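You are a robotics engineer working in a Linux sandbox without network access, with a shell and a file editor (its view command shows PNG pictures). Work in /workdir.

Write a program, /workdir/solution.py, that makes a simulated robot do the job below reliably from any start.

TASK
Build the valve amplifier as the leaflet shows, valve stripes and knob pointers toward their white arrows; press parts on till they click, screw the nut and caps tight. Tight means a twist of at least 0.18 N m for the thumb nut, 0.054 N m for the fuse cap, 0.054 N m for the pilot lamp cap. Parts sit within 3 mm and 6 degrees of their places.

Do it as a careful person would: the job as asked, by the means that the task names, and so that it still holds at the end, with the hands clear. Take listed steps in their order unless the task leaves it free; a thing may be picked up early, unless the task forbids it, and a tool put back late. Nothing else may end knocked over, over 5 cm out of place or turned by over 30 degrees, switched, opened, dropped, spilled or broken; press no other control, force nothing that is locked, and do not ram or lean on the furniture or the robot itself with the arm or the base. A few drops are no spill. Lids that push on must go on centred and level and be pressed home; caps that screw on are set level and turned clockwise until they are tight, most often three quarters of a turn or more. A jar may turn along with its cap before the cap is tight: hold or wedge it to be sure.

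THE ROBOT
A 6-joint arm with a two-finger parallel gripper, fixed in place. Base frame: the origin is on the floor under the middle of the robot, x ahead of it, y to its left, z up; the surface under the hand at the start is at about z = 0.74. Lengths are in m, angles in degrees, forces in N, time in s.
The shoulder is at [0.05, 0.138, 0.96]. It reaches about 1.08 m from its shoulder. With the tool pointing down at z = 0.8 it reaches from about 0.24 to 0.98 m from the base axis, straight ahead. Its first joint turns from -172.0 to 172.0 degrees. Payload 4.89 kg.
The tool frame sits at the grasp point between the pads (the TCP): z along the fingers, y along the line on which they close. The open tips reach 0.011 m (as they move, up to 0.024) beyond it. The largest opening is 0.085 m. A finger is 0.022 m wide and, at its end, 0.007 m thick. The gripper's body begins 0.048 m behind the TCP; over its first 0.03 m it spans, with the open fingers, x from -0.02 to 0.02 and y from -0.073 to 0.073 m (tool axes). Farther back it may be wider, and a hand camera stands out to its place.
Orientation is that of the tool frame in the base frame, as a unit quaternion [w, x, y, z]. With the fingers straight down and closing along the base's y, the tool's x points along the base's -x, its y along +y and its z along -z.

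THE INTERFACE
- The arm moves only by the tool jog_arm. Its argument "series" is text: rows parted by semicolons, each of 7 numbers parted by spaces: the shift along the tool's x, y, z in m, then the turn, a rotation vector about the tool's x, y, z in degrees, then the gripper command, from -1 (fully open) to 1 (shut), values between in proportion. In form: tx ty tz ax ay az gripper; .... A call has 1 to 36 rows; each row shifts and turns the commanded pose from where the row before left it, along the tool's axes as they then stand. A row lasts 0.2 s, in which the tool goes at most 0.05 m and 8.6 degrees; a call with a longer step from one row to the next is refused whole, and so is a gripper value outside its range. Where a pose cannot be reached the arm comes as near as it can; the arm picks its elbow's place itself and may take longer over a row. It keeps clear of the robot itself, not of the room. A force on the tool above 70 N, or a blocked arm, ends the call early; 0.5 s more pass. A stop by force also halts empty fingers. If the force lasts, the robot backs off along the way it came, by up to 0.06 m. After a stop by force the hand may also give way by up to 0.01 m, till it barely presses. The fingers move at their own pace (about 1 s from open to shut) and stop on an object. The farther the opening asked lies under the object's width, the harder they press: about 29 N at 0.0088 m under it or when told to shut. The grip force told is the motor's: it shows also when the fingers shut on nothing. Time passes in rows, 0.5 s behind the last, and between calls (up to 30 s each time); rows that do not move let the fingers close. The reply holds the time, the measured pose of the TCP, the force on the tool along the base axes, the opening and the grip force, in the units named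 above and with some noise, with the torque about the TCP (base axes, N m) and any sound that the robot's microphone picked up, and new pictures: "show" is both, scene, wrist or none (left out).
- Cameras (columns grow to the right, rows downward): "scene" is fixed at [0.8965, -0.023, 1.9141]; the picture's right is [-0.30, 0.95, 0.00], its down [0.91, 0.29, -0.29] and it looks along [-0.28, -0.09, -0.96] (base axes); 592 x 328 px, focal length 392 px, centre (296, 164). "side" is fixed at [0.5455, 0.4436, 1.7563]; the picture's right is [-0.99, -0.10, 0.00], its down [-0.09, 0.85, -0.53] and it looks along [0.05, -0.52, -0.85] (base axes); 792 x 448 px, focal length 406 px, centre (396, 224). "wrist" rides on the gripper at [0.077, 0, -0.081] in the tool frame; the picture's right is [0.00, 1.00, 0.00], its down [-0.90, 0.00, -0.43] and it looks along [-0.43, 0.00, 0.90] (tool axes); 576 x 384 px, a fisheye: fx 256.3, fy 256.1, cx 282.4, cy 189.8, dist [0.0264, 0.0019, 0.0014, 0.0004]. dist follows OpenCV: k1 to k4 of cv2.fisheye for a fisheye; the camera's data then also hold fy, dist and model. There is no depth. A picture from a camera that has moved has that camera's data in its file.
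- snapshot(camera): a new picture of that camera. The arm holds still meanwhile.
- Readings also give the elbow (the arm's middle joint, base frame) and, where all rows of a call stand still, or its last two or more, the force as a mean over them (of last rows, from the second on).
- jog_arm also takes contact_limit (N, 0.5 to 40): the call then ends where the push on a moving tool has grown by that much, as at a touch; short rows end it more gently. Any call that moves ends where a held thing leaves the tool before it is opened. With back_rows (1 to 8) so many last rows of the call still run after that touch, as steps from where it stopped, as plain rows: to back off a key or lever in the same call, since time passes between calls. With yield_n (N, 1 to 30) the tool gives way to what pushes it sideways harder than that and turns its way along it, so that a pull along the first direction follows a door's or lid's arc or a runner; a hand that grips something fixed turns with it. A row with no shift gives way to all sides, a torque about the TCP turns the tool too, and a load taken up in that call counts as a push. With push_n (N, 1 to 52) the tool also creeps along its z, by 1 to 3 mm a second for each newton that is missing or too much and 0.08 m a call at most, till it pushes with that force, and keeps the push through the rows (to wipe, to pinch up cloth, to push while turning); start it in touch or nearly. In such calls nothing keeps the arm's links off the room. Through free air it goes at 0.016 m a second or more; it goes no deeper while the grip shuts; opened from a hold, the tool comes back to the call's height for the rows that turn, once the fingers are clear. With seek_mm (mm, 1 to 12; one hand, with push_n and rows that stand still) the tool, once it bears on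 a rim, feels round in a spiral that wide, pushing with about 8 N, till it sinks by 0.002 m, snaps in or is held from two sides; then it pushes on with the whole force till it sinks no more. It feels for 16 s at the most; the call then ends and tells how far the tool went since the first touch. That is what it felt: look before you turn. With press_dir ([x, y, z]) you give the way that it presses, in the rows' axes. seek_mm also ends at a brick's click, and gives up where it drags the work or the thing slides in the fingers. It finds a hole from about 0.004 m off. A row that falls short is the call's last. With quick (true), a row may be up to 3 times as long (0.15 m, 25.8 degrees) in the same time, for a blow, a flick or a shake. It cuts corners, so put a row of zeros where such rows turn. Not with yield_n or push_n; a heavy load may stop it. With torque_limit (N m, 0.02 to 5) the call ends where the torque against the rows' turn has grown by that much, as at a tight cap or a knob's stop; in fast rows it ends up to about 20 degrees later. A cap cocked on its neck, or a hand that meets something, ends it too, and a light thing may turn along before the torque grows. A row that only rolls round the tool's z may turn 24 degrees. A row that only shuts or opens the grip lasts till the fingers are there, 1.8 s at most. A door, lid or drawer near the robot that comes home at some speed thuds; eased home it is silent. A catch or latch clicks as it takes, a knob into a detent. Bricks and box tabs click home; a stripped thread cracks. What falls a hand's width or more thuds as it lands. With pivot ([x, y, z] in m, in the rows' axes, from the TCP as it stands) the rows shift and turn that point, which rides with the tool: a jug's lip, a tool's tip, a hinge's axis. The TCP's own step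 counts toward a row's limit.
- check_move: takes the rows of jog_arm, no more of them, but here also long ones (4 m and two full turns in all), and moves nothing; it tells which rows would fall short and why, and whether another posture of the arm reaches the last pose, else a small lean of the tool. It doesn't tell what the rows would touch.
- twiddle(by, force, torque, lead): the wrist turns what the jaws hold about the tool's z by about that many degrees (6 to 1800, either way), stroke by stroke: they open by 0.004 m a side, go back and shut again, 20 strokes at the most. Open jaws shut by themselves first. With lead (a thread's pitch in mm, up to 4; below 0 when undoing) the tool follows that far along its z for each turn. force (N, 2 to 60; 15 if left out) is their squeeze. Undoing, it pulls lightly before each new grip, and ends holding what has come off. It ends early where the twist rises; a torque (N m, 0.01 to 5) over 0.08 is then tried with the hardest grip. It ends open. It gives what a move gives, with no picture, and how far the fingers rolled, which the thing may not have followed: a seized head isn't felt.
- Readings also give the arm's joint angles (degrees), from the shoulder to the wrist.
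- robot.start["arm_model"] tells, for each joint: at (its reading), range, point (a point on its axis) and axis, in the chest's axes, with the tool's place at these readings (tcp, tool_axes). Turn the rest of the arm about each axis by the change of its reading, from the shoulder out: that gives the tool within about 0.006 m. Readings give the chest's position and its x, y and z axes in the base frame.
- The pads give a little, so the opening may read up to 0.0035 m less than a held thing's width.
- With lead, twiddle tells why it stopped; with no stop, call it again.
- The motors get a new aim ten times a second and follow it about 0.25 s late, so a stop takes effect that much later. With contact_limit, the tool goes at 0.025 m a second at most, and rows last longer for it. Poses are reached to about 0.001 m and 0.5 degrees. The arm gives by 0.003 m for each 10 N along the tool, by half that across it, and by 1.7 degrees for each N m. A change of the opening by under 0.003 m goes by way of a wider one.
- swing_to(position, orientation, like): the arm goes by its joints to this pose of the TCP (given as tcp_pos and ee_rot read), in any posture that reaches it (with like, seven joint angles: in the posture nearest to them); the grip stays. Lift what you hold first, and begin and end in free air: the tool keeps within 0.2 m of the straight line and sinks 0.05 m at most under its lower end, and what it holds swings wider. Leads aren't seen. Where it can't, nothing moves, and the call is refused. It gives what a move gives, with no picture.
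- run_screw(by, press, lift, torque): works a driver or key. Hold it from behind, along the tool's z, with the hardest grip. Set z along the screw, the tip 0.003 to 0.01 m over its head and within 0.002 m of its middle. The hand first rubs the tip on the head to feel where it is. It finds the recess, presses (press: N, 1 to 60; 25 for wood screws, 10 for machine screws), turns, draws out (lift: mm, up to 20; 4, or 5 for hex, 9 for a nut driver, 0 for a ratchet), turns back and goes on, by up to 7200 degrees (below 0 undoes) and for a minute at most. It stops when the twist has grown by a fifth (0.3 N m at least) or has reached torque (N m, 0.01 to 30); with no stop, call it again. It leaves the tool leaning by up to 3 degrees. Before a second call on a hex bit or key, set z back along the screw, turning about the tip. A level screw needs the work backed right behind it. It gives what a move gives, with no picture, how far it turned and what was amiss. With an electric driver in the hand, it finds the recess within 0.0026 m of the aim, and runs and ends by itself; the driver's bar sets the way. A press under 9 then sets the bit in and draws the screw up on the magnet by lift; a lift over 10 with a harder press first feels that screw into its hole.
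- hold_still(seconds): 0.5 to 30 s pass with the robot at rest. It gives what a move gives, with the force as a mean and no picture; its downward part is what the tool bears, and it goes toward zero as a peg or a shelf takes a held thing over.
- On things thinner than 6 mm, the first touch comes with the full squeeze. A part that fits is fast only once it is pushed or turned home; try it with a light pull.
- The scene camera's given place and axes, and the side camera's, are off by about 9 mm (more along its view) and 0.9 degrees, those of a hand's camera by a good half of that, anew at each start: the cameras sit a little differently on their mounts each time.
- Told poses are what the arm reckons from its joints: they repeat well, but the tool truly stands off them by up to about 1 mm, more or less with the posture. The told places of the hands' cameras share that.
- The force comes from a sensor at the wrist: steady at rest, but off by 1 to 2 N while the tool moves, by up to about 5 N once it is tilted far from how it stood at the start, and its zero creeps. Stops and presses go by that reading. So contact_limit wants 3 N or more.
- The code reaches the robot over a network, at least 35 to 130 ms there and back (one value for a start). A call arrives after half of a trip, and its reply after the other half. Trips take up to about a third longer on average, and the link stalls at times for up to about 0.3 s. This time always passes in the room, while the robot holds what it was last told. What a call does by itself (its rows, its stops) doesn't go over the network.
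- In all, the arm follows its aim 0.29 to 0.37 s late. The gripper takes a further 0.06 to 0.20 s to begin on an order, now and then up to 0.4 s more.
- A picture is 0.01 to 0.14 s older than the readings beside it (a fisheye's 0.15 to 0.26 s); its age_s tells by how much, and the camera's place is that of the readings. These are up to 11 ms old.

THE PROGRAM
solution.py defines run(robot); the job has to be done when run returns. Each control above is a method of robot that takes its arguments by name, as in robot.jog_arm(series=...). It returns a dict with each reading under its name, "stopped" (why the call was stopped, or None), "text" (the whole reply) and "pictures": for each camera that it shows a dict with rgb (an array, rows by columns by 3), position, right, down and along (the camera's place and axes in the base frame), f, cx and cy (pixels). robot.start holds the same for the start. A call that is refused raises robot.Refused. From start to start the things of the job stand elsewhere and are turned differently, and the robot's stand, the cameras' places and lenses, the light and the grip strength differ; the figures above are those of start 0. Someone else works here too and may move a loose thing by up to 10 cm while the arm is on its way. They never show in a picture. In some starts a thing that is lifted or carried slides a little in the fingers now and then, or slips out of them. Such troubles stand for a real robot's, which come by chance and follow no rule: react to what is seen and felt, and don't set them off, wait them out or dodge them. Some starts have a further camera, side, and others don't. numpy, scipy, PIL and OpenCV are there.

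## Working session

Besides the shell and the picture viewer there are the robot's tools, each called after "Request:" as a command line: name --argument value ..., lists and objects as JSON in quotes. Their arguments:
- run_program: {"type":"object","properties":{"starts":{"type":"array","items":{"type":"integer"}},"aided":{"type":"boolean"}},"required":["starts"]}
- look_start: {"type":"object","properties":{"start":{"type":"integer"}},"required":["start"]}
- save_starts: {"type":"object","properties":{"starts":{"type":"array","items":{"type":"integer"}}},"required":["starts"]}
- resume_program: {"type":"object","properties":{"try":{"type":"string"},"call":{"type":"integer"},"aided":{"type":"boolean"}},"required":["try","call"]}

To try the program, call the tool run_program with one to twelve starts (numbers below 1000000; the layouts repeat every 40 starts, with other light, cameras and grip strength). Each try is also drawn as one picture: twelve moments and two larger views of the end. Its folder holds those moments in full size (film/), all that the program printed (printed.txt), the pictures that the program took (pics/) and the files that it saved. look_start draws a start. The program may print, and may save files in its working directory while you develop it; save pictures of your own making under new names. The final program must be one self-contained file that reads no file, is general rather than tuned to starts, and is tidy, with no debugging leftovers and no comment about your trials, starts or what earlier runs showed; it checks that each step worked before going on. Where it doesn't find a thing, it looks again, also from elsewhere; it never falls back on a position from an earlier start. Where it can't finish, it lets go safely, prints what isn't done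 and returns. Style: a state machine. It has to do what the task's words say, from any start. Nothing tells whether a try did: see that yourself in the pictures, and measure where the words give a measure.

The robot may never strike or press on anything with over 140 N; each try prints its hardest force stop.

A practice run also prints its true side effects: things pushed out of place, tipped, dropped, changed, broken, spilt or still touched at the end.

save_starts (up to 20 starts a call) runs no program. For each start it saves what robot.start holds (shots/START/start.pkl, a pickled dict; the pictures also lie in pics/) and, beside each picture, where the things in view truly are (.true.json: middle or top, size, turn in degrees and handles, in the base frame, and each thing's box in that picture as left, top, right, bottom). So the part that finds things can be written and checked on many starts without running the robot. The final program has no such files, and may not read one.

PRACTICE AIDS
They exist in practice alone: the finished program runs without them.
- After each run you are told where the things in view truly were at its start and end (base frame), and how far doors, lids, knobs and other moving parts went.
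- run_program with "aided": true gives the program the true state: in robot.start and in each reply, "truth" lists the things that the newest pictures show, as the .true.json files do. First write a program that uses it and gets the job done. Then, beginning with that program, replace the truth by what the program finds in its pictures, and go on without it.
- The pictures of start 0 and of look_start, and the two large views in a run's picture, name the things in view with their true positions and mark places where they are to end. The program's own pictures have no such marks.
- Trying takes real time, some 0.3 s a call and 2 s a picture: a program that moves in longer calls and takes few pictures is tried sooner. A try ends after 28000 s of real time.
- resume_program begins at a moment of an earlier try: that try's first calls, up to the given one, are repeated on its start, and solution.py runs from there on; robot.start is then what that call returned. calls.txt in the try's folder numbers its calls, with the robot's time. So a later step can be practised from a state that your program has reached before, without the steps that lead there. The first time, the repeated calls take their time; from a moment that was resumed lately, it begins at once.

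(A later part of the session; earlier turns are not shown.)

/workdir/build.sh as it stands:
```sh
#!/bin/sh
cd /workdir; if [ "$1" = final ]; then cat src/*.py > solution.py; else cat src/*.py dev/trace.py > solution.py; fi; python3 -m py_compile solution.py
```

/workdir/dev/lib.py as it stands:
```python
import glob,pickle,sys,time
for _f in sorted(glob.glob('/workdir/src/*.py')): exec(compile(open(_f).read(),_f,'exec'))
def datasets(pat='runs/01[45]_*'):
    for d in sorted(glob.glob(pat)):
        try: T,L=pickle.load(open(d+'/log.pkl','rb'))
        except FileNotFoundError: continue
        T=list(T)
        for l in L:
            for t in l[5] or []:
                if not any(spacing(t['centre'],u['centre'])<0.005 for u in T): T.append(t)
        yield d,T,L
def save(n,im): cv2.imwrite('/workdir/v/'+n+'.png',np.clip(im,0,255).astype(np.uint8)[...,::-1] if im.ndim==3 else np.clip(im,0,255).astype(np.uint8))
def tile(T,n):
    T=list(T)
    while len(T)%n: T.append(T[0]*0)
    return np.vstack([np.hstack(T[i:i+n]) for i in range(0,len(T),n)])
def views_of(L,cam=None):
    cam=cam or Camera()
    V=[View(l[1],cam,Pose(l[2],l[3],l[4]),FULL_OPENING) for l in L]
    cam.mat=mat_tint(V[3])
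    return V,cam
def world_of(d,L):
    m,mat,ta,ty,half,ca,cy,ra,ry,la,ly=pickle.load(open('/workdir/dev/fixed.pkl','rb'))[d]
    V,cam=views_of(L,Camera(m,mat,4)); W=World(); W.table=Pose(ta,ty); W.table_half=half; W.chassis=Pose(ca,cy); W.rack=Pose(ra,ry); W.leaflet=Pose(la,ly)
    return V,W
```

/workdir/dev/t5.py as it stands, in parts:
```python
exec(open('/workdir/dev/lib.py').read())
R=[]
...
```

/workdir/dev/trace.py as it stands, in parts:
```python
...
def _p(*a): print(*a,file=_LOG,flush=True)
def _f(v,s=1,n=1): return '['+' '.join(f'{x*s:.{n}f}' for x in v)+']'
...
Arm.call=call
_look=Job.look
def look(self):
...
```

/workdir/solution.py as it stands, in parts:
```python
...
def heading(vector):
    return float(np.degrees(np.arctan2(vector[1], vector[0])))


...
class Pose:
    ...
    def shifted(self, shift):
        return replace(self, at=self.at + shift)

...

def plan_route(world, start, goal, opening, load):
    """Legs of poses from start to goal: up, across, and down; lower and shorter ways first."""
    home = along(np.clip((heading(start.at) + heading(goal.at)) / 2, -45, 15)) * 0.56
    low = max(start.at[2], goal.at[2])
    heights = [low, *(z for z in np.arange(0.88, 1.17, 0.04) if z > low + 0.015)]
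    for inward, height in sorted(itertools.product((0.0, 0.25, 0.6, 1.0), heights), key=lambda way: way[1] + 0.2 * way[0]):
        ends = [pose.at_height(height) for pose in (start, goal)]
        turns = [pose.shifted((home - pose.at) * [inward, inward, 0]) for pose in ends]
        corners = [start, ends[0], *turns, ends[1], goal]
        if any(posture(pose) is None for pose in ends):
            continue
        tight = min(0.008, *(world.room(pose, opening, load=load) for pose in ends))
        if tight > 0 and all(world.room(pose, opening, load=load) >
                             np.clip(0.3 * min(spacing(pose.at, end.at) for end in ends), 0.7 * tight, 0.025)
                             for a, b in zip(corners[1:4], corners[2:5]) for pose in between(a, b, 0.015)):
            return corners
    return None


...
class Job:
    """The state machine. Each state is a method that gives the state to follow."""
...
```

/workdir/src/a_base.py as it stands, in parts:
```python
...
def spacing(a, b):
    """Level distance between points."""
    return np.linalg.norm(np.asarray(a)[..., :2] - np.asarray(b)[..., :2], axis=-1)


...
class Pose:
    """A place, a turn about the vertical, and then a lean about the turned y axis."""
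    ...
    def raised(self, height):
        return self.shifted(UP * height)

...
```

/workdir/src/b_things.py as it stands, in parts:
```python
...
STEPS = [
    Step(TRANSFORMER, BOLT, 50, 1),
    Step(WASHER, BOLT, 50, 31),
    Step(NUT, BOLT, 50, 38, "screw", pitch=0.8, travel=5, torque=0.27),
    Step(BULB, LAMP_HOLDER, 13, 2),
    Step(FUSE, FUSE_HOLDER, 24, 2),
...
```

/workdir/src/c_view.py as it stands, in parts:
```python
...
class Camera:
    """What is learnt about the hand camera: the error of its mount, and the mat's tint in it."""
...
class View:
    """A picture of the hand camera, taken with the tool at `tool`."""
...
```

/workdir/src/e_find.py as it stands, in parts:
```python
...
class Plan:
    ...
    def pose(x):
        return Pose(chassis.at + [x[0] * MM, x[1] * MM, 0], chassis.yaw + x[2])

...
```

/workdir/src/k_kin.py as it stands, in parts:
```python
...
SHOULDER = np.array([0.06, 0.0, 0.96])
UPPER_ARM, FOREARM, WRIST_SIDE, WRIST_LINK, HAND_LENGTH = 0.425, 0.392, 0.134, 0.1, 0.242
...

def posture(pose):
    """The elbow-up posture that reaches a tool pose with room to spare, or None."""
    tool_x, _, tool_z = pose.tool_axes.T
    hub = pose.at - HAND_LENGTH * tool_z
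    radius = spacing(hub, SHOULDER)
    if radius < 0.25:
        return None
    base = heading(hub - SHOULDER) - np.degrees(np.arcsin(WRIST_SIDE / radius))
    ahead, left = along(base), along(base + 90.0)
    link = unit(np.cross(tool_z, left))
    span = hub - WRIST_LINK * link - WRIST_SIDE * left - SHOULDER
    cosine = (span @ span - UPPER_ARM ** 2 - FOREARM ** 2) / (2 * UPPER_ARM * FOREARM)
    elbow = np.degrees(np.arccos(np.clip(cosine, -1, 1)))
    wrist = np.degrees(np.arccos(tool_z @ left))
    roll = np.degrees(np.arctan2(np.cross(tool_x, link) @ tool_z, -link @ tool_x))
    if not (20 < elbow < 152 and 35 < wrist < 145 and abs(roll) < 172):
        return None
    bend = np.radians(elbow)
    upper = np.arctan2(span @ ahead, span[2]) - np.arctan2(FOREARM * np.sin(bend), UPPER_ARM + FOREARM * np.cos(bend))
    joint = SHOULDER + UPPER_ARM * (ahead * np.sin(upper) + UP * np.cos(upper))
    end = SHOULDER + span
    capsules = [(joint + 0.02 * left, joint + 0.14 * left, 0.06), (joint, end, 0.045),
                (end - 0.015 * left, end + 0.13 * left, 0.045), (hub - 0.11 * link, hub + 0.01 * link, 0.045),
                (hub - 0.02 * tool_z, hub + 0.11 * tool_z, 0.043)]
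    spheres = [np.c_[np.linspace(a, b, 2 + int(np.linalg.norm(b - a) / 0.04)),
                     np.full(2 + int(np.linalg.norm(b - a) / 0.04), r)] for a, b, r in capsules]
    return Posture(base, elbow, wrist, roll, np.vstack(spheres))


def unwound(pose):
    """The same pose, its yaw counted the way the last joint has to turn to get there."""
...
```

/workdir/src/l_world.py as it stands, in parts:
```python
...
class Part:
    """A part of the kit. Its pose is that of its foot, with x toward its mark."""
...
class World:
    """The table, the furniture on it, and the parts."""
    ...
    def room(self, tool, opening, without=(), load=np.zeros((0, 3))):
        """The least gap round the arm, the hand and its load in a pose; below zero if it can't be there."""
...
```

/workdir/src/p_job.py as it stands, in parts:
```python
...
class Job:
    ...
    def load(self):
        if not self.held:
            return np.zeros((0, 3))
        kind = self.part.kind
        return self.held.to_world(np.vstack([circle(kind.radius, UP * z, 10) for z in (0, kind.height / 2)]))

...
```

```bash
cd /workdir; ls runs/016_start0 runs/016_start0/pics | head -30; grep -n "cream knob" runs/016_start0/trace.txt | cut -c1-170 | tail -22; cat runs/016_start0/printed.txt | head -20
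```

```text
runs/016_start0:
calls.txt
film
film.png
pics
printed.txt
solution.py
trace.txt
views.pkl

runs/016_start0/pics:
000_scene.json
000_scene.png
000_side.json
000_side.png
000_wrist.json
000_wrist.png
003_wrist.json
003_wrist.png
006_wrist.json
006_wrist.png
008_wrist.json
008_wrist.png
011_wrist.json
011_wrist.png
013_wrist.json
013_wrist.png
016_wrist.json
016_wrist.png
019_wrist.json
148:9 cream knob recover #180 t643 r483 at[0.879 -0.633 0.801] y124 l42 w22.1 h-26.1 e[-0.3 0.2 0.9] held[11.8 -0.0 -31.4]
149:9 cream knob set_down #181 t645 r484 at[0.880 -0.634 0.831] y124 l42 w22.1 h3.4 e[0.2 -0.4 -0.5] held[11.8 -0.0 -31.4]
151:9 cream knob recover #181 t645 r484 at[0.880 -0.634 0.831] y124 l42 w22.1 h3.4 e[0.2 -0.4 -0.5] held[11.8 -0.0 -31.4]
152:9 cream knob set_down #182 t648 r486 at[0.880 -0.634 0.861] y124 l42 w22.1 h33.8 e[0.3 -0.2 0.4] held[11.8 -0.0 -31.4]
154:9 cream knob recover #182 t648 r486 at[0.880 -0.634 0.861] y124 l42 w22.1 h33.8 e[0.3 -0.2 0.4] held[11.8 -0.0 -31.4]
155:9 cream knob set_down #183 t650 r487 at[0.880 -0.634 0.891] y123 l42 w22.1 h63.5 e[0.2 0.2 -0.3] held[11.8 -0.0 -31.4]
157:9 cream knob recover #183 t650 r487 at[0.880 -0.634 0.891] y123 l42 w22.1 h63.5 e[0.2 0.2 -0.3] held[11.8 -0.0 -31.4]
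158:9 cream knob set_down #184 t652 r488 at[0.880 -0.634 0.921] y124 l42 w22.1 h93.5 e[-0.2 -0.2 -0.0] held[11.8 -0.0 -31.4]
160:9 cream knob recover #184 t652 r488 at[0.880 -0.634 0.921] y124 l42 w22.1 h93.5 e[-0.2 -0.2 -0.0] held[11.8 -0.0 -31.4]
161:9 cream knob set_down #185 t654 r490 at[0.880 -0.634 0.952] y124 l42 w22.1 h124.3 e[0.4 -0.5 0.8] held[11.8 -0.0 -31.4]
163:9 cream knob recover #185 t654 r490 at[0.880 -0.634 0.952] y124 l42 w22.1 h124.3 e[0.4 -0.5 0.8] held[11.8 -0.0 -31.4]
164:9 cream knob set_down #186 t657 r491 at[0.880 -0.634 0.981] y123 l42 w22.1 h153.9 e[0.2 0.2 -0.4] held[11.8 -0.0 -31.4]
166:9 cream knob recover #186 t657 r491 at[0.880 -0.634 0.981] y123 l42 w22.1 h153.9 e[0.2 0.2 -0.4] held[11.8 -0.0 -31.4]
167:9 cream knob set_down #187 t659 r492 at[0.880 -0.634 1.012] y124 l42 w22.1 h184.2 e[-0.3 0.3 0.3] held[11.8 -0.0 -31.4]
169:9 cream knob recover #187 t659 r492 at[0.880 -0.634 1.012] y124 l42 w22.1 h184.2 e[-0.3 0.3 0.3] held[11.8 -0.0 -31.4]
170:9 cream knob set_down #188 t660 r493 at[0.879 -0.633 1.021] y124 l42 w22.1 h193.6 e[0.0 0.0 0.0] held[11.8 -0.0 -31.4]
172:9 cream knob recover #188 t660 r493 at[0.879 -0.633 1.021] y124 l42 w22.1 h193.6 e[0.0 0.0 0.0] held[11.8 -0.0 -31.4]
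173:9 cream knob set_down #189 t661 r493 at[0.877 -0.632 1.035] y124 l42 w22.1 h208.2 e[0.0 0.0 0.0] held[11.8 -0.0 -31.4]
175:9 cream knob recover #189 t661 r493 at[0.877 -0.632 1.035] y124 l42 w22.1 h208.2 e[0.0 0.0 0.0] held[11.8 -0.0 -31.4]
176:9 cream knob set_down #190 t663 r494 at[0.876 -0.631 1.045] y124 l43 w22.1 h217.5 e[0.0 0.0 0.0] held[11.8 -0.0 -31.4]
178:9 cream knob recover #190 t663 r494 at[0.876 -0.631 1.045] y124 l43 w22.1 h217.5 e[0.0 0.0 0.0] held[11.8 -0.0 -31.4]
179:9 cream knob finish #190 t663 r494 at[0.876 -0.631 1.045] y124 l43 w22.1 h217.5 e[0.0 0.0 0.0] held[11.8 -0.0 -31.4]
cream knob [set_down]: there is no free way
cream knob [set_down]: there is no free way
cream knob [set_down]: there is no free way
cream knob [set_down]: there is no free way
cream knob [set_down]: there is no free way
cream knob [set_down]: there is no free way
cream knob [set_down]: there is no free way
cream knob [set_down]: there is no free way
cream knob [set_down]: there is no free way
cream knob [set_down]: there is no free way
cream knob [set_down]: there is no free way
not done: cream knob at (65, -68)
not done: black knob at (125, -68)
not done: capacitor at (-68, -4)
not done: capacitor at (-8, -2)
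not done: rectifier valve at (-35, 66)
not done: power valve at (40, 66)
not done: power valve at (115, 66)
not done: small valve at (56, -2)
not done: small valve at (124, -2)
```

View /workdir/start0/pics/000_side.png

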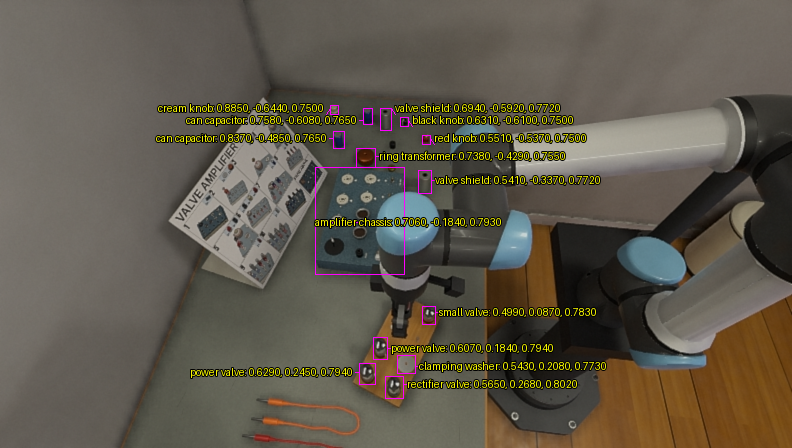

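```bash
cd /workdir; cat >> dev/lib.py <<'E'
KINDS={k.name:k for k in [s.kind for s in STEPS]}
def PP(t): return t and Pose(*t)
def load_run(d):
    return pickle.load(open(glob.glob(f'/workdir/runs/{d}*')[0]+'/views.pkl','rb'))
def view_at(e):
    pic=dict(e['pic']); pic['rgb']=cv2.imdecode(pic['rgb'],1)
    return View(pic,Camera(e['mount'].copy(),e['mat'],3),PP(e['tool']),e['opening'])
def world_at(e):
    W=World(); W.table=PP(e['table'][0]); W.table_half=e['table'][1]; W.chassis=PP(e['chassis']); W.rack=PP(e['rack']); W.leaflet=PP(e['leaflet'])
    W.parts=[Part(KINDS[n],PP(p),pl) for n,p,pl in e['parts']]
    return W
E
cat > dev/t8.py <<'E'
exec(open('/workdir/dev/lib.py').read())
R=load_run('016'); e=R[-1]; W=world_at(e)
print(e['state'],e['part'],e['tool'])
print(W.table,W.table_half,W.leaflet)
st=Pose(np.array([0.879,-0.633,0.801]),124,42)
for h in (0,0.03,0.06,0.1,0.15):
    p=st.raised(h); j=posture(p); print(h,j and (round(j.base),round(j.elbow),round(j.wrist),round(j.roll)),W.room(p,0.0215,[q for q in W.parts if spacing(q.pose.at,st.at)<0.03]))
for yaw in range(60,200,10):
    p=replace(st,yaw=yaw); j=posture(p); print(yaw,j and (round(j.base),round(j.elbow),round(j.wrist),round(j.roll)))
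for r in (0.9,0.8,0.7,0.6):
  for l in (42,20,0):
    p=Pose(st.at*[r/1.083,r/1.083,1],124,l); j=posture(p); print(r,l,j and (round(j.base),round(j.elbow),round(j.wrist),round(j.roll)),unwound(p).yaw)
E
python3 dev/t8.py; sed -n 120,150p runs/016_start0/trace.txt | cut -c1-170
```

```text
approach ('cream knob', (array([ 0.88295411, -0.64048429,  0.74      ]), np.float64(0.0), np.float64(0.0)), 'table') (array([ 0.8757, -0.6297,  0.8432]), 123.53738657206887, 42.19834928968576)
Pose(at=array([ 0.747, -0.036,  0.74 ]), yaw=np.float64(0.0), lean=0.0) [0.387 0.69 ] Pose(at=array([ 0.89984684, -0.15063956,  0.74      ]), yaw=np.float64(-102.1538603979716), lean=np.float64(0.0))
0 (-43, 24, 99, -170) 0.03424150067140874
0.03 (-43, 25, 99, -170) 0.05823675626306668
0.06 (-43, 25, 99, -170) 0.058453313672357954
0.1 (-43, 24, 99, -170) 0.058453313672357954
0.15 (-43, 20, 99, -170) 0.058453313672357954
60 None
70 None
80 None
90 None
100 None
110 None
120 (-42, 22, 102, -167)
130 None
140 None
150 (-48, 30, 78, 166)
160 (-50, 27, 71, 157)
170 (-51, 21, 64, 147)
180 None
190 None
0.9 42 (-45, 83, 97, -172) 124.0
0.9 20 (-46, 70, 93, -171) 124.0
0.9 0 (-47, 48, 90, -171) 124.0
0.8 42 None 124
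0.8 20 None 124
0.8 0 None 124
0.7 42 None 124
0.7 20 None 124
0.7 0 None 124
0.6 42 None 124
0.6 20 None 124
0.6 0 None 124
7 red knob press #150 t578 r441 at[0.636 -0.129 0.831] y26 l-0 w21.8 h4.0 e[0.0 0.0 0.0] held[0.9 0.2 -30.4]
7 red knob release #152 t581 r444 at[0.636 -0.129 0.831] y26 l-0 w21.8 h4.0 e[0.0 0.0 0.0] held[0.9 0.2 -30.4]
7 red knob check #154 t584 r445 at[0.637 -0.129 0.865] y26 l-0 w30.3
      relocate d[-0.0 -0.0 0.0] yaw0.02
      check d[0.0 0.0 0.2] yaw0.0 lean0.0 s0.59
8 cream knob approach #155 t585 r446 at[0.637 -0.129 0.865] y26 l-0 w30.3 part[0.444 -0.563 0.740] s0.57
      mark 163.3 c0.46
8 cream knob pick #157 t590 r449 at[0.444 -0.562 0.844] y26 l0 w39.4 part[0.443 -0.564 0.740] s0.61
8 cream knob aim #161 t598 r452 at[0.443 -0.563 0.801] y40 l0 w21.8 h-26.6 e[-0.8 0.9 1.0] held[0.2 -0.0 -31.7]
      relocate d[0.0 -0.2 0.0] yaw-0.06
      measure_held d[-1.5 -0.1 -0.0] yaw0.0 lean0.0 s0.67
      measure_held d[0.4 -0.0 -1.9] yaw0.0 lean5.6 s0.72
      mark 145.0 c0.71
8 cream knob insert #163 t607 r460 at[0.637 -0.187 0.857] y-150 l0 w21.8 h29.6 e[-0.2 0.9 -0.4] held[-1.2 -0.1 -31.7]
      measure_held d[0.2 -0.0 -0.0] yaw0.0 lean0.0 s0.69
      measure_held d[1.1 -0.0 -1.1] yaw0.0 lean-1.5 s0.73
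      mark 146.5 c0.77
      #168 jog_arm {'contact_limit': 6} F[-0.2 -0.9 -2.1] w21.8 h4.0 stopped in row 6: the force on the tool changed by as much as was asked; the commanded pose now lies 
8 cream knob press #168 t614 r467 at[0.636 -0.188 0.832] y-145 l-0 w21.8 h4.0 e[0.0 0.0 0.0] held[-1.0 -0.1 -31.7]
8 cream knob release #170 t617 r470 at[0.636 -0.188 0.832] y-145 l-0 w21.8 h4.0 e[0.0 0.0 0.0] held[-1.0 -0.1 -31.7]
8 cream knob check #172 t620 r471 at[0.635 -0.188 0.867] y-145 l-0 w30.9
      relocate d[-0.1 0.3 0.0] yaw-0.03
      check d[-0.0 -0.1 -0.4] yaw0.0 lean0.0 s0.70
9 cream knob approach #173 t621 r473 at[0.635 -0.188 0.867] y-145 l-0 w30.9 part[0.883 -0.640 0.740] s0.62
      mark -118.0 c0.52
9 cream knob pick #176 t635 r479 at[0.876 -0.630 0.843] y124 l42 w39.4 part[0.886 -0.644 0.740] s0.68
9 cream knob set_down #180 t643 r482 at[0.879 -0.633 0.801] y124 l42 w22.1 h-26.1 e[-0.3 0.2 0.9] held[11.8 -0.0 -31.4]
   TROUBLE there is no free way
9 cream knob recover #180 t643 r483 at[0.879 -0.633 0.801] y124 l42 w22.1 h-26.1 e[-0.3 0.2 0.9] held[11.8 -0.0 -31.4]
9 cream knob set_down #181 t645 r484 at[0.880 -0.634 0.831] y124 l42 w22.1 h3.4 e[0.2 -0.4 -0.5] held[11.8 -0.0 -31.4]
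   TROUBLE there is no free way
```

```bash
cd /workdir; python3 -c "
import pickle
s=pickle.load(open('shots/0/start.pkl','rb'))
m=s['arm_model']
print(type(m)); 
for k,v in (m.items() if isinstance(m,dict) else enumerate(m)): print(k,str(v)[:900])
"; sed -n 1,60p runs/016_start0/trace.txt | cut -c1-150
```

```text
<class 'dict'>
at [4.01, 3.59, 0.0, 99.83, 103.45, 90.02, 3.97]
range [[-170.0, 170.0], [-95.0, 112.0], [0.0, 0.0], [2.0, 164.0], [-66.0, 273.0], [-170.0, 170.0], [-175.0, 175.0]]
point [[0.06, 0.0, 0.0], [0.0504, 0.1377, 0.0], [0.0504, 0.1377, 0.0], [0.0861, 0.0088, 0.4242], [0.4665, 0.0355, 0.3332], [0.4576, 0.1622, 0.3332], [0.5574, 0.1691, 0.2332]]
axis [[0.0, 0.0, 1.0], [-0.0699, 0.9976, 0.0], [0.0, 0.0, 0.0], [-0.0699, 0.9976, 0.0], [0.0699, -0.9976, 0.0], [-0.9976, -0.0699, -0.0005], [0.0005, -0.0004, -1.0]]
slides [False, False, False, False, False, False, False]
tcp [0.5575, 0.1691, 0.0912]
tool_axes [[-1.0, -0.0007, -0.0005], [-0.0007, 1.0, -0.0004], [0.0005, -0.0004, -1.0]]
0 transformer survey #0 t0 r0 at[0.557 0.169 1.051] y0 l0 w85.3
0 transformer calibrate #13 t20 r19 at[0.456 0.203 1.150] y24 l0 w85.3
0 transformer take_stock #29 t62 r43 at[0.702 -0.154 0.885] y108 l0 w85.3
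   stock [-2.2 0.8 -5.8 8.4 0.3 0.1] [('shield', 0.82), ('transformer', 0.76), ('fuse cap', 0.71), ('cream knob', 0.62), ('capacitor', 0.62), ('thumb 
0 transformer approach #29 t62 r48 at[0.702 -0.154 0.885] y108 l0 w85.3 part[0.738 -0.427 0.740] s0.76
0 transformer pick #31 t77 r54 at[0.739 -0.427 0.842] y94 l0 w74.5 part[0.738 -0.428 0.740] s0.61
0 transformer aim #35 t85 r57 at[0.738 -0.428 0.797] y94 l0 w56.8 h-25.9 e[0.3 -0.3 -0.3] held[0.7 -0.0 -26.9]
      relocate d[0.2 -0.1 0.0] yaw0.00
      measure_held d[0.0 0.4 -0.0] yaw0.0 lean0.0 s0.54
      measure_held d[1.2 -0.0 -1.6] yaw0.0 lean0.7 s0.69
0 transformer insert #37 t91 r62 at[0.765 -0.069 0.886] y4 l0 w56.8 h61.9 e[0.5 -0.2 -0.5] held[1.9 0.4 -28.5]
0 transformer release #40 t100 r67 at[0.765 -0.070 0.824] y4 l-1 w56.8 h-0.1 e[1.1 -0.7 2.3] held[1.9 0.4 -28.5]
0 transformer check #42 t103 r69 at[0.764 -0.070 0.858] y4 l-1 w67.7
      relocate d[0.0 0.1 0.0] yaw0.02
      check d[0.0 -0.6 -0.8] yaw0.0 lean0.0 s0.65
1 washer approach #43 t104 r70 at[0.764 -0.070 0.858] y4 l-1 w67.7 part[0.542 0.207 0.772] s1.00
      inspect_racked d[-1.2 0.2 0.0] yaw0.0 lean0.0 s0.66
      inspect_racked d[-0.4 -0.4 0.0] yaw0.0 lean0.0 s0.90
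1 washer approach #45 t110 r74 at[0.538 0.206 0.842] y25 l-12 w57.5 part[0.543 0.208 0.772] s1.00
      inspect_racked d[0.5 0.2 0.0] yaw-0.1 lean0.0 s0.65
      inspect_racked d[0.4 0.8 0.0] yaw0.0 lean0.0 s0.84
1 washer approach #47 t118 r78 at[0.540 0.207 0.841] y-143 l0 w57.5 part[0.543 0.208 0.772] s1.00
      inspect_racked d[0.2 -0.3 0.0] yaw-0.1 lean0.0 s0.62
      inspect_racked d[0.0 -0.5 0.0] yaw0.0 lean0.0 s0.89
1 washer pick #50 t130 r84 at[0.540 0.208 0.841] y105 l0 w57.5 part[0.543 0.208 0.772] s1.00
1 washer aim #54 t137 r88 at[0.540 0.206 0.822] y105 l0 w41.5 h5.3 e[-2.5 -1.5 -0.9] held[0.8 -0.0 -20.2]
      relocate d[0.0 -0.2 0.0] yaw-0.02
      measure_held d[0.6 0.5 -0.0] yaw0.0 lean0.0 s0.67
      measure_held d[-0.6 0.0 0.8] yaw0.0 lean-1.4 s0.73
1 washer insert #56 t144 r93 at[0.764 -0.069 0.880] y-0 l0 w41.1 h64.1 e[-1.2 0.1 0.1] held[1.4 0.5 -20.2]
      #59 jog_arm {'contact_limit': 6} F[-1.0 -0.2 0.9] w41.1 h34.2 stopped in row 12: the force on the tool changed by as much as was asked; the comm
1 washer release #59 t150 r97 at[0.764 -0.069 0.851] y0 l0 w41.1 h34.2 e[0.0 0.0 0.0] held[1.4 0.5 -20.2]
1 washer check #61 t152 r98 at[0.763 -0.069 0.886] y0 l0 w50.3
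      relocate d[-0.1 0.5 0.0] yaw-0.00
      check d[0.0 -0.7 0.1] yaw0.0 lean0.0 s0.83
2 thumb nut approach #62 t153 r99 at[0.763 -0.069 0.886] y0 l0 w50.3 part[0.649 -0.398 0.740] s0.61
2 thumb nut pick #64 t158 r102 at[0.649 -0.398 0.841] y-56 l0 w41.1 part[0.649 -0.398 0.740] s0.74
2 thumb nut aim #68 t166 r106 at[0.649 -0.398 0.796] y-56 l0 w24.8 h-26.6 e[0.2 0.0 -0.8] held[-0.1 0.0 -26.6]
      relocate d[-0.1 -0.7 0.0] yaw0.01
      measure_held d[0.9 0.5 -0.0] yaw0.0 lean0.0 s0.73
      measure_held d[-0.2 -0.0 -0.3] yaw0.0 lean2.0 s0.77
2 thumb nut insert #70 t172 r111 at[0.765 -0.069 0.887] y-11 l0 w24.8 h63.9 e[-0.3 -0.6 -0.1] held[0.9 0.5 -26.6]
      #73 jog_arm {'contact_limit': 6} F[-0.6 0.5 0.5] w24.5 h37.6 stopped in row 10: the force on the tool changed by as much as was asked; the comma
2 thumb nut screw #73 t177 r115 at[0.765 -0.069 0.860] y-11 l0 w24.5 h37.6 e[0.0 0.0 0.0] held[0.9 0.5 -26.6]
      #74 twiddle {'by': 1080, 'force': 15, 'torque': 0.27, 'lead': 0.8} F[-1.0 0.6 0.5] w37.1 h34.8  {'fingers rolled': 1060.0, 'strokes': 7}
      #75 twiddle {'by': 1080, 'force': 15, 'torque': 0.27, 'lead': 0.8} F[-0.9 -0.3 0.9] w37.1 h33.2  {'fingers rolled': 900.0, 'strokes': 6}
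      #76 twiddle {'by': 1080, 'force': 15, 'torque': 0.27, 'lead': 0.8} F[-1.3 0.2 0.5] w37.1 h32.3 the twist at the wrist rose to the torque asked f
2 thumb nut release #76 t336 r273 at[0.765 -0.069 0.855] y-41 l-1 w37.1 h32.3 e[0.0 0.0 0.0] held[0.9 0.5 -26.6]
2 thumb nut check #78 t339 r274 at[0.765 -0.069 0.891] y-41 l-1 w34.3
      relocate d[-0.3 0.7 0.0] yaw0.03
      check d[0.0 0.0 -0.9] yaw0.0 lean0.0 s0.50
3 bulb approach #79 t340 r275 at[0.765 -0.069 0.891] y-41 l-1 w34.3 part[0.585 0.124 0.752] s1.00
      inspect_racked d[0.4 -1.2 0.0] yaw0.5 lean0.0 s0.72
      inspect_racked d[-0.1 0.3 0.0] yaw0.0 lean0.0 s0.61
3 bulb pick #81 t344 r278 at[0.585 0.125 0.843] y-69 l0 w40.5 part[0.584 0.125 0.752] s1.00
3 bulb aim #85 t352 r281 at[0.584 0.126 0.826] y-69 l0 w10.5 h-13.7 e[0.3 0.7 0.4] held[0.7 -0.0 -43.2]
      relocate d[-0.0 -0.3 0.0] yaw0.06
3 bulb insert #87 t359 r286 at[0.637 -0.058 0.867] y36 l-0 w10.5 h27.2 e[-0.1 0.2 0.2] held[0.7 -0.0 -43.2]
      #90 jog_arm {'contact_limit': 6} F[-0.7 -0.7 1.2] w9.9 h2.1 stopped in row 10: the force on the tool changed by as much as was asked; the comman
3 bulb release #90 t364 r289 at[0.636 -0.058 0.841] y36 l-0 w9.9 h2.1 e[0.0 0.0 0.0] held[0.7 -0.0 -43.2]
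```

```bash
cd /workdir; ls -l --time-style=full-iso runs/015_*/log.pkl runs/015_*/solution.py | awk '{print $7,$9}'; python3 - <<'E'
import pickle,numpy as np
for k in range(0,40,3):
    s=pickle.load(open(f'shots/{k}/start.pkl','rb')); m=s['arm_model']
    print(k,s['chest position'],m['point'][0],m['range'][6],m['range'][0],end=' | ')
E
python3 - <<'E'
import re
p='/workdir/src/k_kin.py'; s=open(p).read()
s=s.replace('''def posture(pose):''','''def base_angle(hub):
    """The first joint's angle that brings the wrist's hub to this point."""
    return heading(hub - SHOULDER) - np.degrees(np.arcsin(WRIST_SIDE / max(spacing(hub, SHOULDER), WRIST_SIDE)))


def posture(pose):''')
s=s.replace('''    radius = spacing(hub, SHOULDER)
    if radius < 0.25:
        return None
    base = heading(hub - SHOULDER) - np.degrees(np.arcsin(WRIST_SIDE / radius))
''','''    if spacing(hub, SHOULDER) < 0.25:
        return None
    base = base_angle(hub)
''')
open(p,'w').write(s)
p='/workdir/src/n_plan.py'; s=open(p).read()
s=s.replace('''        turns = [pose.shifted((home - pose.at) * [inward, inward, 0]) for pose in ends]
''','''        turns = [drawn_in(pose, (home - pose.at) * [inward, inward, 0]) if inward else pose for pose in ends]
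''')
s=s.replace('''def plan_route(''','''def drawn_in(pose, shift):
    """The pose shifted, and turned as far as need be to keep the last joint well within its range."""
    base = base_angle(pose.at + shift)
    return Pose(pose.at + shift, float(np.clip(pose.yaw, base - 155.0, base + 155.0)), pose.lean)


def plan_route(''')
open(p,'w').write(s)
p='/workdir/dev/trace.py'; s=open(p).read()
s=s.replace('''_look=Job.look''','''_fd=Job.feel_down
def feel_down(self,depth,step=0.002):
    e=self.arm.at-self.arm.pose.at; r=_fd(self,depth,step); _p(f'      down {depth*1e3:.1f} e0{_f(e,1e3)} e1{_f(self.arm.at-self.arm.pose.at,1e3)} F{_f(self.arm.force)}'); return r
Job.feel_down=feel_down
_look=Job.look''')
open(p,'w').write(s)
E
cat >> dev/t8.py <<'E'
t=time.time(); print(plan_route(W,st.raised(0.03),unwound(Pose(np.array([0.6,-0.4,0.85]),124,42)),0.0215,np.zeros((0,3))),time.time()-t)
t=time.time(); print(plan_route(W,st.raised(0.03),unwound(Pose(np.array([0.6,-0.4,0.85]),79,42)),0.0215,np.zeros((0,3))),time.time()-t)
E
python3 dev/t8.py | tail -2; ./build.sh
```

```text
18:18:56.371398438 runs/015_start1/log.pkl
18:18:07.992365699 runs/015_start1/solution.py
18:18:52.211398262 runs/015_start10/log.pkl
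18:18:07.092020895 runs/015_start10/solution.py
18:18:38.195397671 runs/015_start12/log.pkl
18:17:45.686319164 runs/015_start12/solution.py
18:18:54.124436535 runs/015_start17/log.pkl
18:18:04.189081279 runs/015_start17/solution.py
18:17:44.305072906 runs/015_start28/solution.py
18:18:42.075397835 runs/015_start38/log.pkl
18:17:45.813550955 runs/015_start38/solution.py
18:18:37.047925371 runs/015_start6/log.pkl
18:17:44.097763008 runs/015_start6/solution.py
18:19:04.239398769 runs/015_start7/log.pkl
18:18:07.441565695 runs/015_start7/solution.py
0 [0.0, 0.0, 0.9599] [0.06, 0.0, 0.0] [-175.0, 175.0] [-170.0, 170.0] | 3 [0.0, -0.0, 0.9601] [0.06, 0.0, 0.0] [-175.0, 175.0] [-170.0, 170.0] | 6 [0.0002, 0.0001, 0.9601] [0.06, 0.0, 0.0] [-175.0, 175.0] [-170.0, 170.0] | 9 [-0.0, 0.0001, 0.96] [0.06, 0.0, 0.0] [-175.0, 175.0] [-170.0, 170.0] | 12 [-0.0, 0.0, 0.96] [0.06, 0.0, 0.0] [-175.0, 175.0] [-170.0, 170.0] | 15 [0.0, -0.0002, 0.9601] [0.06, 0.0, 0.0] [-175.0, 175.0] [-170.0, 170.0] | 18 [-0.0002, -0.0001, 0.9602] [0.06, 0.0, 0.0] [-175.0, 175.0] [-170.0, 170.0] | 21 [-0.0, -0.0001, 0.96] [0.06, 0.0, 0.0] [-175.0, 175.0] [-170.0, 170.0] | 24 [-0.0001, 0.0, 0.96] [0.06, 0.0, 0.0] [-175.0, 175.0] [-170.0, 170.0] | 27 [-0.0001, 0.0, 0.9599] [0.06, 0.0, 0.0] [-175.0, 175.0] [-170.0, 170.0] | 30 [-0.0001, -0.0001, 0.96] [0.06, 0.0, 0.0] [-175.0, 175.0] [-170.0, 170.0] | 33 [0.0001, 0.0002, 0.9599] [0.06, 0.0, 0.0] [-175.0, 175.0] [-170.0, 170.0] | 36 [-0.0, -0.0001, 0.96] [0.06, 0.0, 0.0] [-175.0, 175.0] [-170.0, 170.0] | 39 [0.0002, -0.0001, 0.9599] [0.06, 0.0, 0.0] [-175.0, 175.0] [-170.0, 170.0] | None 0.008471965789794922
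[Pose(at=array([ 0.879, -0.633,  0.831]), yaw=124, lean=42), Pose(at=array([ 0.879, -0.633,  0.85 ]), yaw=124, lean=42), Pose(at=array([ 0.879, -0.633,  0.85 ]), yaw=124, lean=42), Pose(at=array([ 0.6 , -0.4 ,  0.85]), yaw=np.float64(79.0), lean=42), Pose(at=array([ 0.6 , -0.4 ,  0.85]), yaw=np.float64(79.0), lean=42), Pose(at=array([ 0.6 , -0.4 ,  0.85]), yaw=np.float64(79.0), lean=42)] 0.07137393951416016
```

```bash
cd /workdir; (while true; do free -m | awk 'NR==2{print strftime("%T"),$3,$7}' >> /tmp/mem.log; sleep 20; done > /dev/null 2>&1 &)
```

```text
(no output)
```

Request:
run_program --starts '[0,1,2,3,4,5]' --aided true

```text
start 0: the program ran to its end; ended at 790 s after 250 calls; force stops 0; side effects: va can is still touched; picture: runs/017_start0/film.png
truly, at the start (base frame, m): amplifier chassis middle [0.706, -0.184, 0.793], turned -91.0 degrees; ring transformer middle [0.738, -0.429, 0.755], turned -68.0 degrees; clamping washer middle [0.543, 0.208, 0.773], turned -110.0 degrees; rectifier valve middle [0.565, 0.268, 0.802], turned -90.0 degrees; power valve middle [0.607, 0.184, 0.794], turned -125.0 degrees; power valve middle [0.629, 0.245, 0.794], turned -80.0 degrees; small valve middle [0.563, 0.064, 0.783], turned -135.0 degrees; small valve middle [0.499, 0.087, 0.783], turned -100.0 degrees; valve shield middle [0.541, -0.337, 0.772], turned 13.0 degrees; valve shield middle [0.694, -0.592, 0.772], turned -158.0 degrees; can capacitor middle [0.758, -0.608, 0.765], turned 66.0 degrees; can capacitor middle [0.837, -0.485, 0.765], turned -8.0 degrees; red knob middle [0.551, -0.537, 0.75], turned 139.0 degrees; cream knob middle [0.885, -0.644, 0.75], turned -81.0 degrees; cream knob middle [0.443, -0.564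, 0.75], turned 98.0 degrees; black knob middle [0.631, -0.61, 0.75], turned -25.0 degrees
truly, at the end (base frame, m): amplifier chassis middle [0.705, -0.184, 0.793], turned -91.0 degrees; ring transformer middle [0.765, -0.07, 0.812], turned -173.0 degrees; clamping washer middle [0.764, -0.07, 0.828], turned 145.0 degrees; rectifier valve middle [0.565, 0.268, 0.802], turned -90.0 degrees; power valve middle [0.607, 0.184, 0.794], turned -125.0 degrees; power valve middle [0.629, 0.245, 0.794], turned -80.0 degrees; small valve middle [0.563, 0.064, 0.783], turned -135.0 degrees; small valve middle [0.499, 0.087, 0.783], turned -100.0 degrees; valve shield middle [0.541, -0.337, 0.772], turned 13.0 degrees; valve shield middle [0.694, -0.592, 0.772], turned -158.0 degrees; can capacitor middle [0.758, -0.608, 0.765], turned 66.0 degrees; can capacitor middle [0.825, -0.475, 0.965], turned -8.0 degrees; red knob middle [0.638, -0.128, 0.81], turned -93.0 degrees; cream knob middle [0.636, -0.248, 0.81], turned -88.0 degrees; cream knob middle [0.637, -0.188, 0.81], turned -90.0 degrees; black knob middle [0.636, -0.308, 0.81], turned -86.0 degrees
capacitor [set_down]: there is no free way
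capacitor [set_down]: there is no free way
capacitor [set_down]: there is no free way
capacitor [set_down]: there is no free way
capacitor [set_down]: there is no free way
capacitor [set_down]: there is no free way
capacitor [set_down]: there is no free way
capacitor [set_down]: there is no free way
capacitor [set_down]: there is no free way
capacitor [set_down]: there is no free way
capacitor [set_down]: there is no free way
not done: capacitor at (-68, -4)
not done: capacitor at (-8, -2)
not done: rectifier valve at (-35, 66)
not done: power valve at (40, 66)
not done: power valve at (115, 66)
not done: small valve at (56, -2)
not done: small valve at (124, -2)
not done: shield at (56, -2)
not done: shield at (124, -2)
clock 790.4 real 596 left 9

start 1: the program ran to its end; ended at 152 s after 62 calls; force stops 0; side effects: va dish is still touched; picture: runs/017_start1/film.png
truly, at the start (base frame, m): amplifier chassis middle [0.721, 0.012, 0.793], turned 170.0 degrees; ring transformer middle [0.787, -0.233, 0.755], turned -99.0 degrees; clamping washer middle [0.665, 0.357, 0.773], turned -108.0 degrees; rectifier valve middle [0.685, 0.418, 0.802], turned -88.0 degrees; power valve middle [0.73, 0.336, 0.794], turned -123.0 degrees; power valve middle [0.749, 0.397, 0.794], turned -78.0 degrees; small valve middle [0.69, 0.215, 0.783], turned -133.0 degrees; small valve middle [0.625, 0.235, 0.783], turned -98.0 degrees; valve shield middle [0.956, -0.534, 0.772], turned -173.0 degrees; valve shield middle [0.66, -0.36, 0.772], turned 108.0 degrees; can capacitor middle [0.704, -0.451, 0.765], turned 61.0 degrees; can capacitor middle [0.757, -0.533, 0.765], turned 45.0 degrees; red knob middle [0.635, -0.205, 0.75], turned 62.0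 degrees; cream knob middle [0.886, -0.177, 0.75], turned 104.0 degrees; cream knob middle [0.803, -0.33, 0.75], turned -19.0 degrees; black knob middle [0.709, -0.221, 0.75], turned -28.0 degrees
truly, at the end (base frame, m): amplifier chassis middle [0.721, 0.012, 0.793], turned 170.0 degrees; ring transformer middle [0.824, -0.065, 0.812], turned -174.0 degrees; clamping washer middle [0.662, 0.357, 1.031], turned -108.0 degrees; rectifier valve middle [0.685, 0.418, 0.802], turned -88.0 degrees; power valve middle [0.73, 0.336, 0.794], turned -123.0 degrees; power valve middle [0.749, 0.397, 0.794], turned -78.0 degrees; small valve middle [0.69, 0.215, 0.783], turned -133.0 degrees; small valve middle [0.625, 0.235, 0.783], turned -98.0 degrees; valve shield middle [0.956, -0.534, 0.772], turned -173.0 degrees; valve shield middle [0.66, -0.36, 0.772], turned 108.0 degrees; can capacitor middle [0.704, -0.451, 0.765], turned 61.0 degrees; can capacitor middle [0.757, -0.533, 0.765], turned 45.0 degrees; red knob middle [0.635, -0.205, 0.75], turned 62.0 degrees; cream knob middle [0.886, -0.177, 0.75], turned 104.0 degrees; cream knob middle [0.803, -0.33, 0.75], turned -19.0 degrees; black knob middle [0.709, -0.221, 0.75], turned -28.0 degrees
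washer [set_down]: there is no free patch on the table
washer [set_down]: there is no free patch on the table
washer [set_down]: there is no free patch on the table
washer [set_down]: there is no free patch on the table
washer [set_down]: there is no free patch on the table
washer [set_down]: there is no free patch on the table
washer [set_down]: there is no free patch on the table
washer [set_down]: there is no free patch on the table
washer [set_down]: there is no free patch on the table
washer [set_down]: there is no free patch on the table
washer [set_down]: there is no free patch on the table
not done: washer at (-115, 58)
not done: thumb nut at (-115, 58)
not done: bulb at (-125, -70)
not done: fuse at (-130, -14)
not done: lamp cap at (-125, -70)
not done: fuse cap at (-130, -14)
not done: red knob at (-55, -68)
not done: cream knob at (5, -68)
not done: cream knob at (65, -68)
not done: black knob at (125, -68)
not done: capacitor at (-68, -4)
not done: capacitor at (-8, -2)
not done: rectifier valve at (-35, 66)
not done: power valve at (40, 66)
not done: power valve at (115, 66)
not done: small valve at (56, -2)
not done: small valve at (124, -2)
not done: shield at (56, -2)
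not done: shield at (124, -2)
clock 151.6 real 126 left 19

start 2: the program ran to its end; ended at 1194 s after 420 calls; force stops 0; side effects: none; picture: runs/017_start2/film.png
truly, at the start (base frame, m): amplifier chassis middle [0.711, -0.056, 0.793], turned -87.0 degrees; ring transformer middle [0.87, -0.381, 0.755], turned 174.0 degrees; clamping washer middle [0.727, 0.28, 0.773], turned -80.0 degrees; fuse middle [0.739, 0.217, 0.768], turned -80.0 degrees; rectifier valve middle [0.715, 0.343, 0.802], turned -60.0 degrees; power valve middle [0.794, 0.292, 0.794], turned -95.0 degrees; power valve middle [0.782, 0.355, 0.794], turned -50.0 degrees; small valve middle [0.817, 0.166, 0.783], turned -105.0 degrees; small valve middle [0.75, 0.154, 0.783], turned -70.0 degrees; valve shield middle [0.852, -0.554, 0.772], turned -157.0 degrees; valve shield middle [0.814, -0.293, 0.772], turned 151.0 degrees; can capacitor middle [0.486, -0.53, 0.765], turned 80.0 degrees; can capacitor middle [0.632, -0.583, 0.765], turned 132.0 degrees; red knob middle [0.739, -0.428, 0.75], turned -141.0 degrees; cream knob middle [0.485, -0.219, 0.75], turned 121.0 degrees; cream knob middle [0.622, -0.344, 0.75], turned -132.0 degrees
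truly, at the end (base frame, m): amplifier chassis middle [0.71, -0.056, 0.793], turned -87.0 degrees; ring transformer middle [0.762, 0.061, 0.812], turned 69.0 degrees; clamping washer middle [0.762, 0.061, 0.828], turned -80.0 degrees; fuse middle [0.691, 0.073, 0.814], turned -110.0 degrees; rectifier valve middle [0.775, -0.018, 0.84], turned -88.0 degrees; power valve middle [0.778, -0.093, 0.832], turned -88.0 degrees; power valve middle [0.781, -0.168, 0.832], turned -88.0 degrees; small valve middle [0.714, -0.18, 0.821], turned -88.0 degrees; small valve middle [0.711, -0.112, 0.821], turned -87.0 degrees; valve shield middle [0.714, -0.18, 0.829], turned -156.0 degrees; valve shield middle [0.711, -0.112, 0.829], turned -180.0 degrees; can capacitor middle [0.708, -0.048, 0.821], turned 65.0 degrees; can capacitor middle [0.703, 0.011, 0.821], turned 177.0 degrees; red knob middle [0.64, -0.004, 0.81], turned -91.0 degrees; cream knob middle [0.642, -0.064, 0.81], turned -85.0 degrees; cream knob middle [0.645, -0.124, 0.81], turned -83.0 degrees
fuse cap [pick]: the fingers did not close on it
clock 1194.4 real 866 left 0

start 3: the program ran to its end; ended at 1138 s after 414 calls; force stops 0; side effects: none; picture: runs/017_start3/film.png
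truly, at the start (base frame, m): amplifier chassis middle [0.665, -0.164, 0.793], turned -91.0 degrees; ring transformer middle [0.768, -0.476, 0.755], turned 86.0 degrees; clamping washer middle [0.55, 0.175, 0.773], turned -72.0 degrees; fuse middle [0.571, 0.114, 0.768], turned -72.0 degrees; rectifier valve middle [0.53, 0.235, 0.802], turned -52.0 degrees; power valve middle [0.615, 0.196, 0.794], turned -87.0 degrees; power valve middle [0.595, 0.257, 0.794], turned -42.0 degrees; small valve middle [0.655, 0.075, 0.783], turned -97.0 degrees; small valve middle [0.591, 0.053, 0.783], turned -62.0 degrees; valve shield middle [0.485, -0.456, 0.772], turned 33.0 degrees; valve shield middle [0.718, -0.576, 0.772], turned 92.0 degrees; can capacitor middle [0.718, -0.394, 0.765], turned -173.0 degrees; can capacitor middle [0.604, -0.412, 0.765], turned 90.0 degrees; red knob middle [0.583, -0.595, 0.75], turned -28.0 degrees; cream knob middle [0.465, -0.676, 0.75], turned -7.0 degrees; cream knob middle [0.493, -0.369, 0.75], turned -83.0 degrees
truly, at the end (base frame, m): amplifier chassis middle [0.664, -0.164, 0.793], turned -91.0 degrees; ring transformer middle [0.723, -0.05, 0.812], turned -5.0 degrees; clamping washer middle [0.722, -0.049, 0.828], turned -145.0 degrees; rectifier valve middle [0.73, -0.129, 0.84], turned -91.0 degrees; power valve middle [0.73, -0.204, 0.832], turned -91.0 degrees; power valve middle [0.729, -0.279, 0.832], turned -91.0 degrees; small valve middle [0.661, -0.288, 0.821], turned -90.0 degrees; small valve middle [0.661, -0.22, 0.821], turned -91.0 degrees; valve shield middle [0.661, -0.22, 0.829], turned 32.0 degrees; valve shield middle [0.661, -0.288, 0.829], turned 121.0 degrees; can capacitor middle [0.661,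 -0.096, 0.821], turned -53.0 degrees; can capacitor middle [0.662, -0.156, 0.821], turned 90.0 degrees; red knob middle [0.597, -0.108, 0.81], turned -87.0 degrees; cream knob middle [0.595, -0.228, 0.81], turned -89.0 degrees; cream knob middle [0.596, -0.168, 0.81], turned -89.0 degrees; black knob middle [0.595, -0.288, 0.81], turned -88.0 degrees
lamp cap [pick]: the fingers did not close on it
clock 1138.4 real 834 left 0

start 4: the program ran to its end; ended at 464 s after 169 calls; force stops 0; side effects: va dish is still touched; picture: runs/017_start4/film.png
truly, at the start (base frame, m): amplifier chassis middle [0.57, -0.395, 0.793], turned -138.0 degrees; ring transformer middle [0.321, -0.255, 0.755], turned 88.0 degrees; clamping washer middle [0.688, -0.002, 0.773], turned -120.0 degrees; fuse middle [0.656, -0.058, 0.768], turned -120.0 degrees; rectifier valve middle [0.72, 0.054, 0.802], turned -100.0 degrees; power valve middle [0.747, -0.036, 0.794], turned -135.0 degrees; power valve middle [0.779, 0.02, 0.794], turned -90.0 degrees; small valve middle [0.684, -0.147, 0.783], turned -145.0 degrees; small valve middle [0.625, -0.113, 0.783], turned -110.0 degrees; valve shield middle [0.356, -0.566, 0.772], turned 43.0 degrees; valve shield middle [0.231, -0.574, 0.772], turned 104.0 degrees; can capacitor middle [0.476, -0.612, 0.765], turned -104.0 degrees; can capacitor middle [0.265, -0.381, 0.765], turned 5.0 degrees; red knob middle [0.278, -0.463, 0.75], turned 59.0 degrees; cream knob middle [0.447, -0.73, 0.75], turned -85.0 degrees; cream knob middle [0.372, -0.796, 0.75], turned 4.0 degrees
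truly, at the end (base frame, m): amplifier chassis middle [0.57, -0.395, 0.793], turned -138.0 degrees; ring transformer middle [0.694, -0.361, 0.812], turned 86.0 degrees; clamping washer middle [0.694, -0.36, 1.035], turned -106.0 degrees; fuse middle [0.655, -0.058, 0.768], turned -119.0 degrees; rectifier valve middle [0.718, 0.054, 0.802], turned -99.0 degrees; power valve middle [0.746, -0.035, 0.794], turned -134.0 degrees; power valve middle [0.777, 0.02, 0.794], turned -89.0 degrees; small valve middle [0.683, -0.147, 0.783], turned -144.0 degrees; small valve middle [0.623, -0.114, 0.783], turned -109.0 degrees; valve shield middle [0.356, -0.566, 0.772], turned 43.0 degrees; valve shield middle [0.231, -0.574, 0.772], turned 104.0 degrees; can capacitor middle [0.476, -0.612, 0.765], turned -104.0 degrees; can capacitor middle [0.265, -0.381, 0.765], turned 5.0 degrees; red knob middle [0.278, -0.463, 0.75], turned 59.0 degrees; cream knob middle [0.447, -0.73, 0.75], turned -85.0 degrees; cream knob middle [0.372, -0.796, 0.75], turned 4.0 degrees
washer [pick]: the fingers did not close on it
washer [insert]: it does not go in
washer [insert]: it does not go in
washer [insert]: it does not go in
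washer [insert]: it does not go in
washer [insert]: it does not go in
washer [insert]: it does not go in
washer [insert]: it does not go in
washer [insert]: it does not go in
washer [insert]: it does not go in
washer [insert]: it does not go in
not done: washer at (-115, 58)
not done: thumb nut at (-115, 58)
not done: bulb at (-125, -70)
not done: fuse at (-130, -14)
not done: lamp cap at (-125, -70)
not done: fuse cap at (-130, -14)
not done: red knob at (-55, -68)
not done: cream knob at (5, -68)
not done: cream knob at (65, -68)
not done: black knob at (125, -68)
not done: capacitor at (-68, -4)
not done: capacitor at (-8, -2)
not done: rectifier valve at (-35, 66)
not done: power valve at (40, 66)
not done: power valve at (115, 66)
not done: small valve at (56, -2)
not done: small valve at (124, -2)
not done: shield at (56, -2)
not done: shield at (124, -2)
clock 463.8 real 426 left 19

start 5: the program ran to its end; ended at 407 s after 123 calls; force stops 0; side effects: none; picture: runs/017_start5/film.png
truly, at the start (base frame, m): amplifier chassis middle [0.74, -0.249, 0.793], turned -92.0 degrees; ring transformer middle [0.676, -0.53, 0.755], turned -1.0 degrees; clamping washer middle [0.611, 0.087, 0.773], turned -56.0 degrees; fuse middle [0.646, 0.033, 0.768], turned -56.0 degrees; rectifier valve middle [0.575, 0.14, 0.802], turned -36.0 degrees; power valve middle [0.667, 0.124, 0.794], turned -71.0 degrees; power valve middle [0.632, 0.177, 0.794], turned -26.0 degrees; small valve middle [0.739, 0.018, 0.783], turned -81.0 degrees; small valve middle [0.682, -0.02, 0.783], turned -46.0 degrees; valve shield middle [0.56, -0.718, 0.772], turned 142.0 degrees; valve shield middle [0.873, -0.634, 0.772], turned 141.0 degrees; can capacitor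 middle [0.503, -0.355, 0.765], turned -19.0 degrees; can capacitor middle [0.48, -0.51, 0.765], turned 15.0 degrees; red knob middle [0.665, -0.675, 0.75], turned 107.0 degrees; cream knob middle [0.536, -0.593, 0.75], turned 99.0 degrees; cream knob middle [0.663, -0.454, 0.75], turned 25.0 degrees
truly, at the end (base frame, m): amplifier chassis middle [0.74, -0.249, 0.793], turned -92.0 degrees; ring transformer middle [0.802, -0.137, 0.812], turned -91.0 degrees; clamping washer middle [0.802, -0.137, 0.828], turned -56.0 degrees; fuse middle [0.73, -0.119, 0.814], turned -86.0 degrees; rectifier valve middle [0.575, 0.14, 0.802], turned -36.0 degrees; power valve middle [0.667, 0.124, 0.794], turned -71.0 degrees; power valve middle [0.632, 0.177, 0.794], turned -26.0 degrees; small valve middle [0.739, 0.018, 0.783], turned -81.0 degrees; small valve middle [0.682, -0.02, 0.783], turned -46.0 degrees; valve shield middle [0.56, -0.718, 0.772], turned 142.0 degrees; valve shield middle [0.873, -0.634, 0.772], turned 141.0 degrees; can capacitor middle [0.503, -0.355, 0.765], turned -19.0 degrees; can capacitor middle [0.48, -0.51, 0.765], turned 15.0 degrees; red knob middle [0.665, -0.675, 0.75], turned 107.0 degrees; cream knob middle [0.536, -0.593, 0.75], turned 99.0 degrees; cream knob middle [0.663, -0.454, 0.75], turned 25.0 degrees
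lamp cap [approach]: there is no free way
lamp cap [approach]: there is no free way
lamp cap [approach]: there is no free way
lamp cap [approach]: there is no free way
lamp cap [approach]: there is no free way
lamp cap [approach]: there is no free way
lamp cap [approach]: there is no free way
lamp cap [approach]: there is no free way
lamp cap [approach]: there is no free way
lamp cap [approach]: there is no free way
lamp cap [approach]: there is no free way
not done: lamp cap at (-125, -70)
not done: fuse cap at (-130, -14)
not done: red knob at (-55, -68)
not done: cream knob at (5, -68)
not done: cream knob at (65, -68)
not done: black knob at (125, -68)
not done: capacitor at (-68, -4)
not done: capacitor at (-8, -2)
not done: rectifier valve at (-35, 66)
not done: power valve at (40, 66)
not done: power valve at (115, 66)
not done: small valve at (56, -2)
not done: small valve at (124, -2)
not done: shield at (56, -2)
not done: shield at (124, -2)
clock 406.6 real 298 left 15
```

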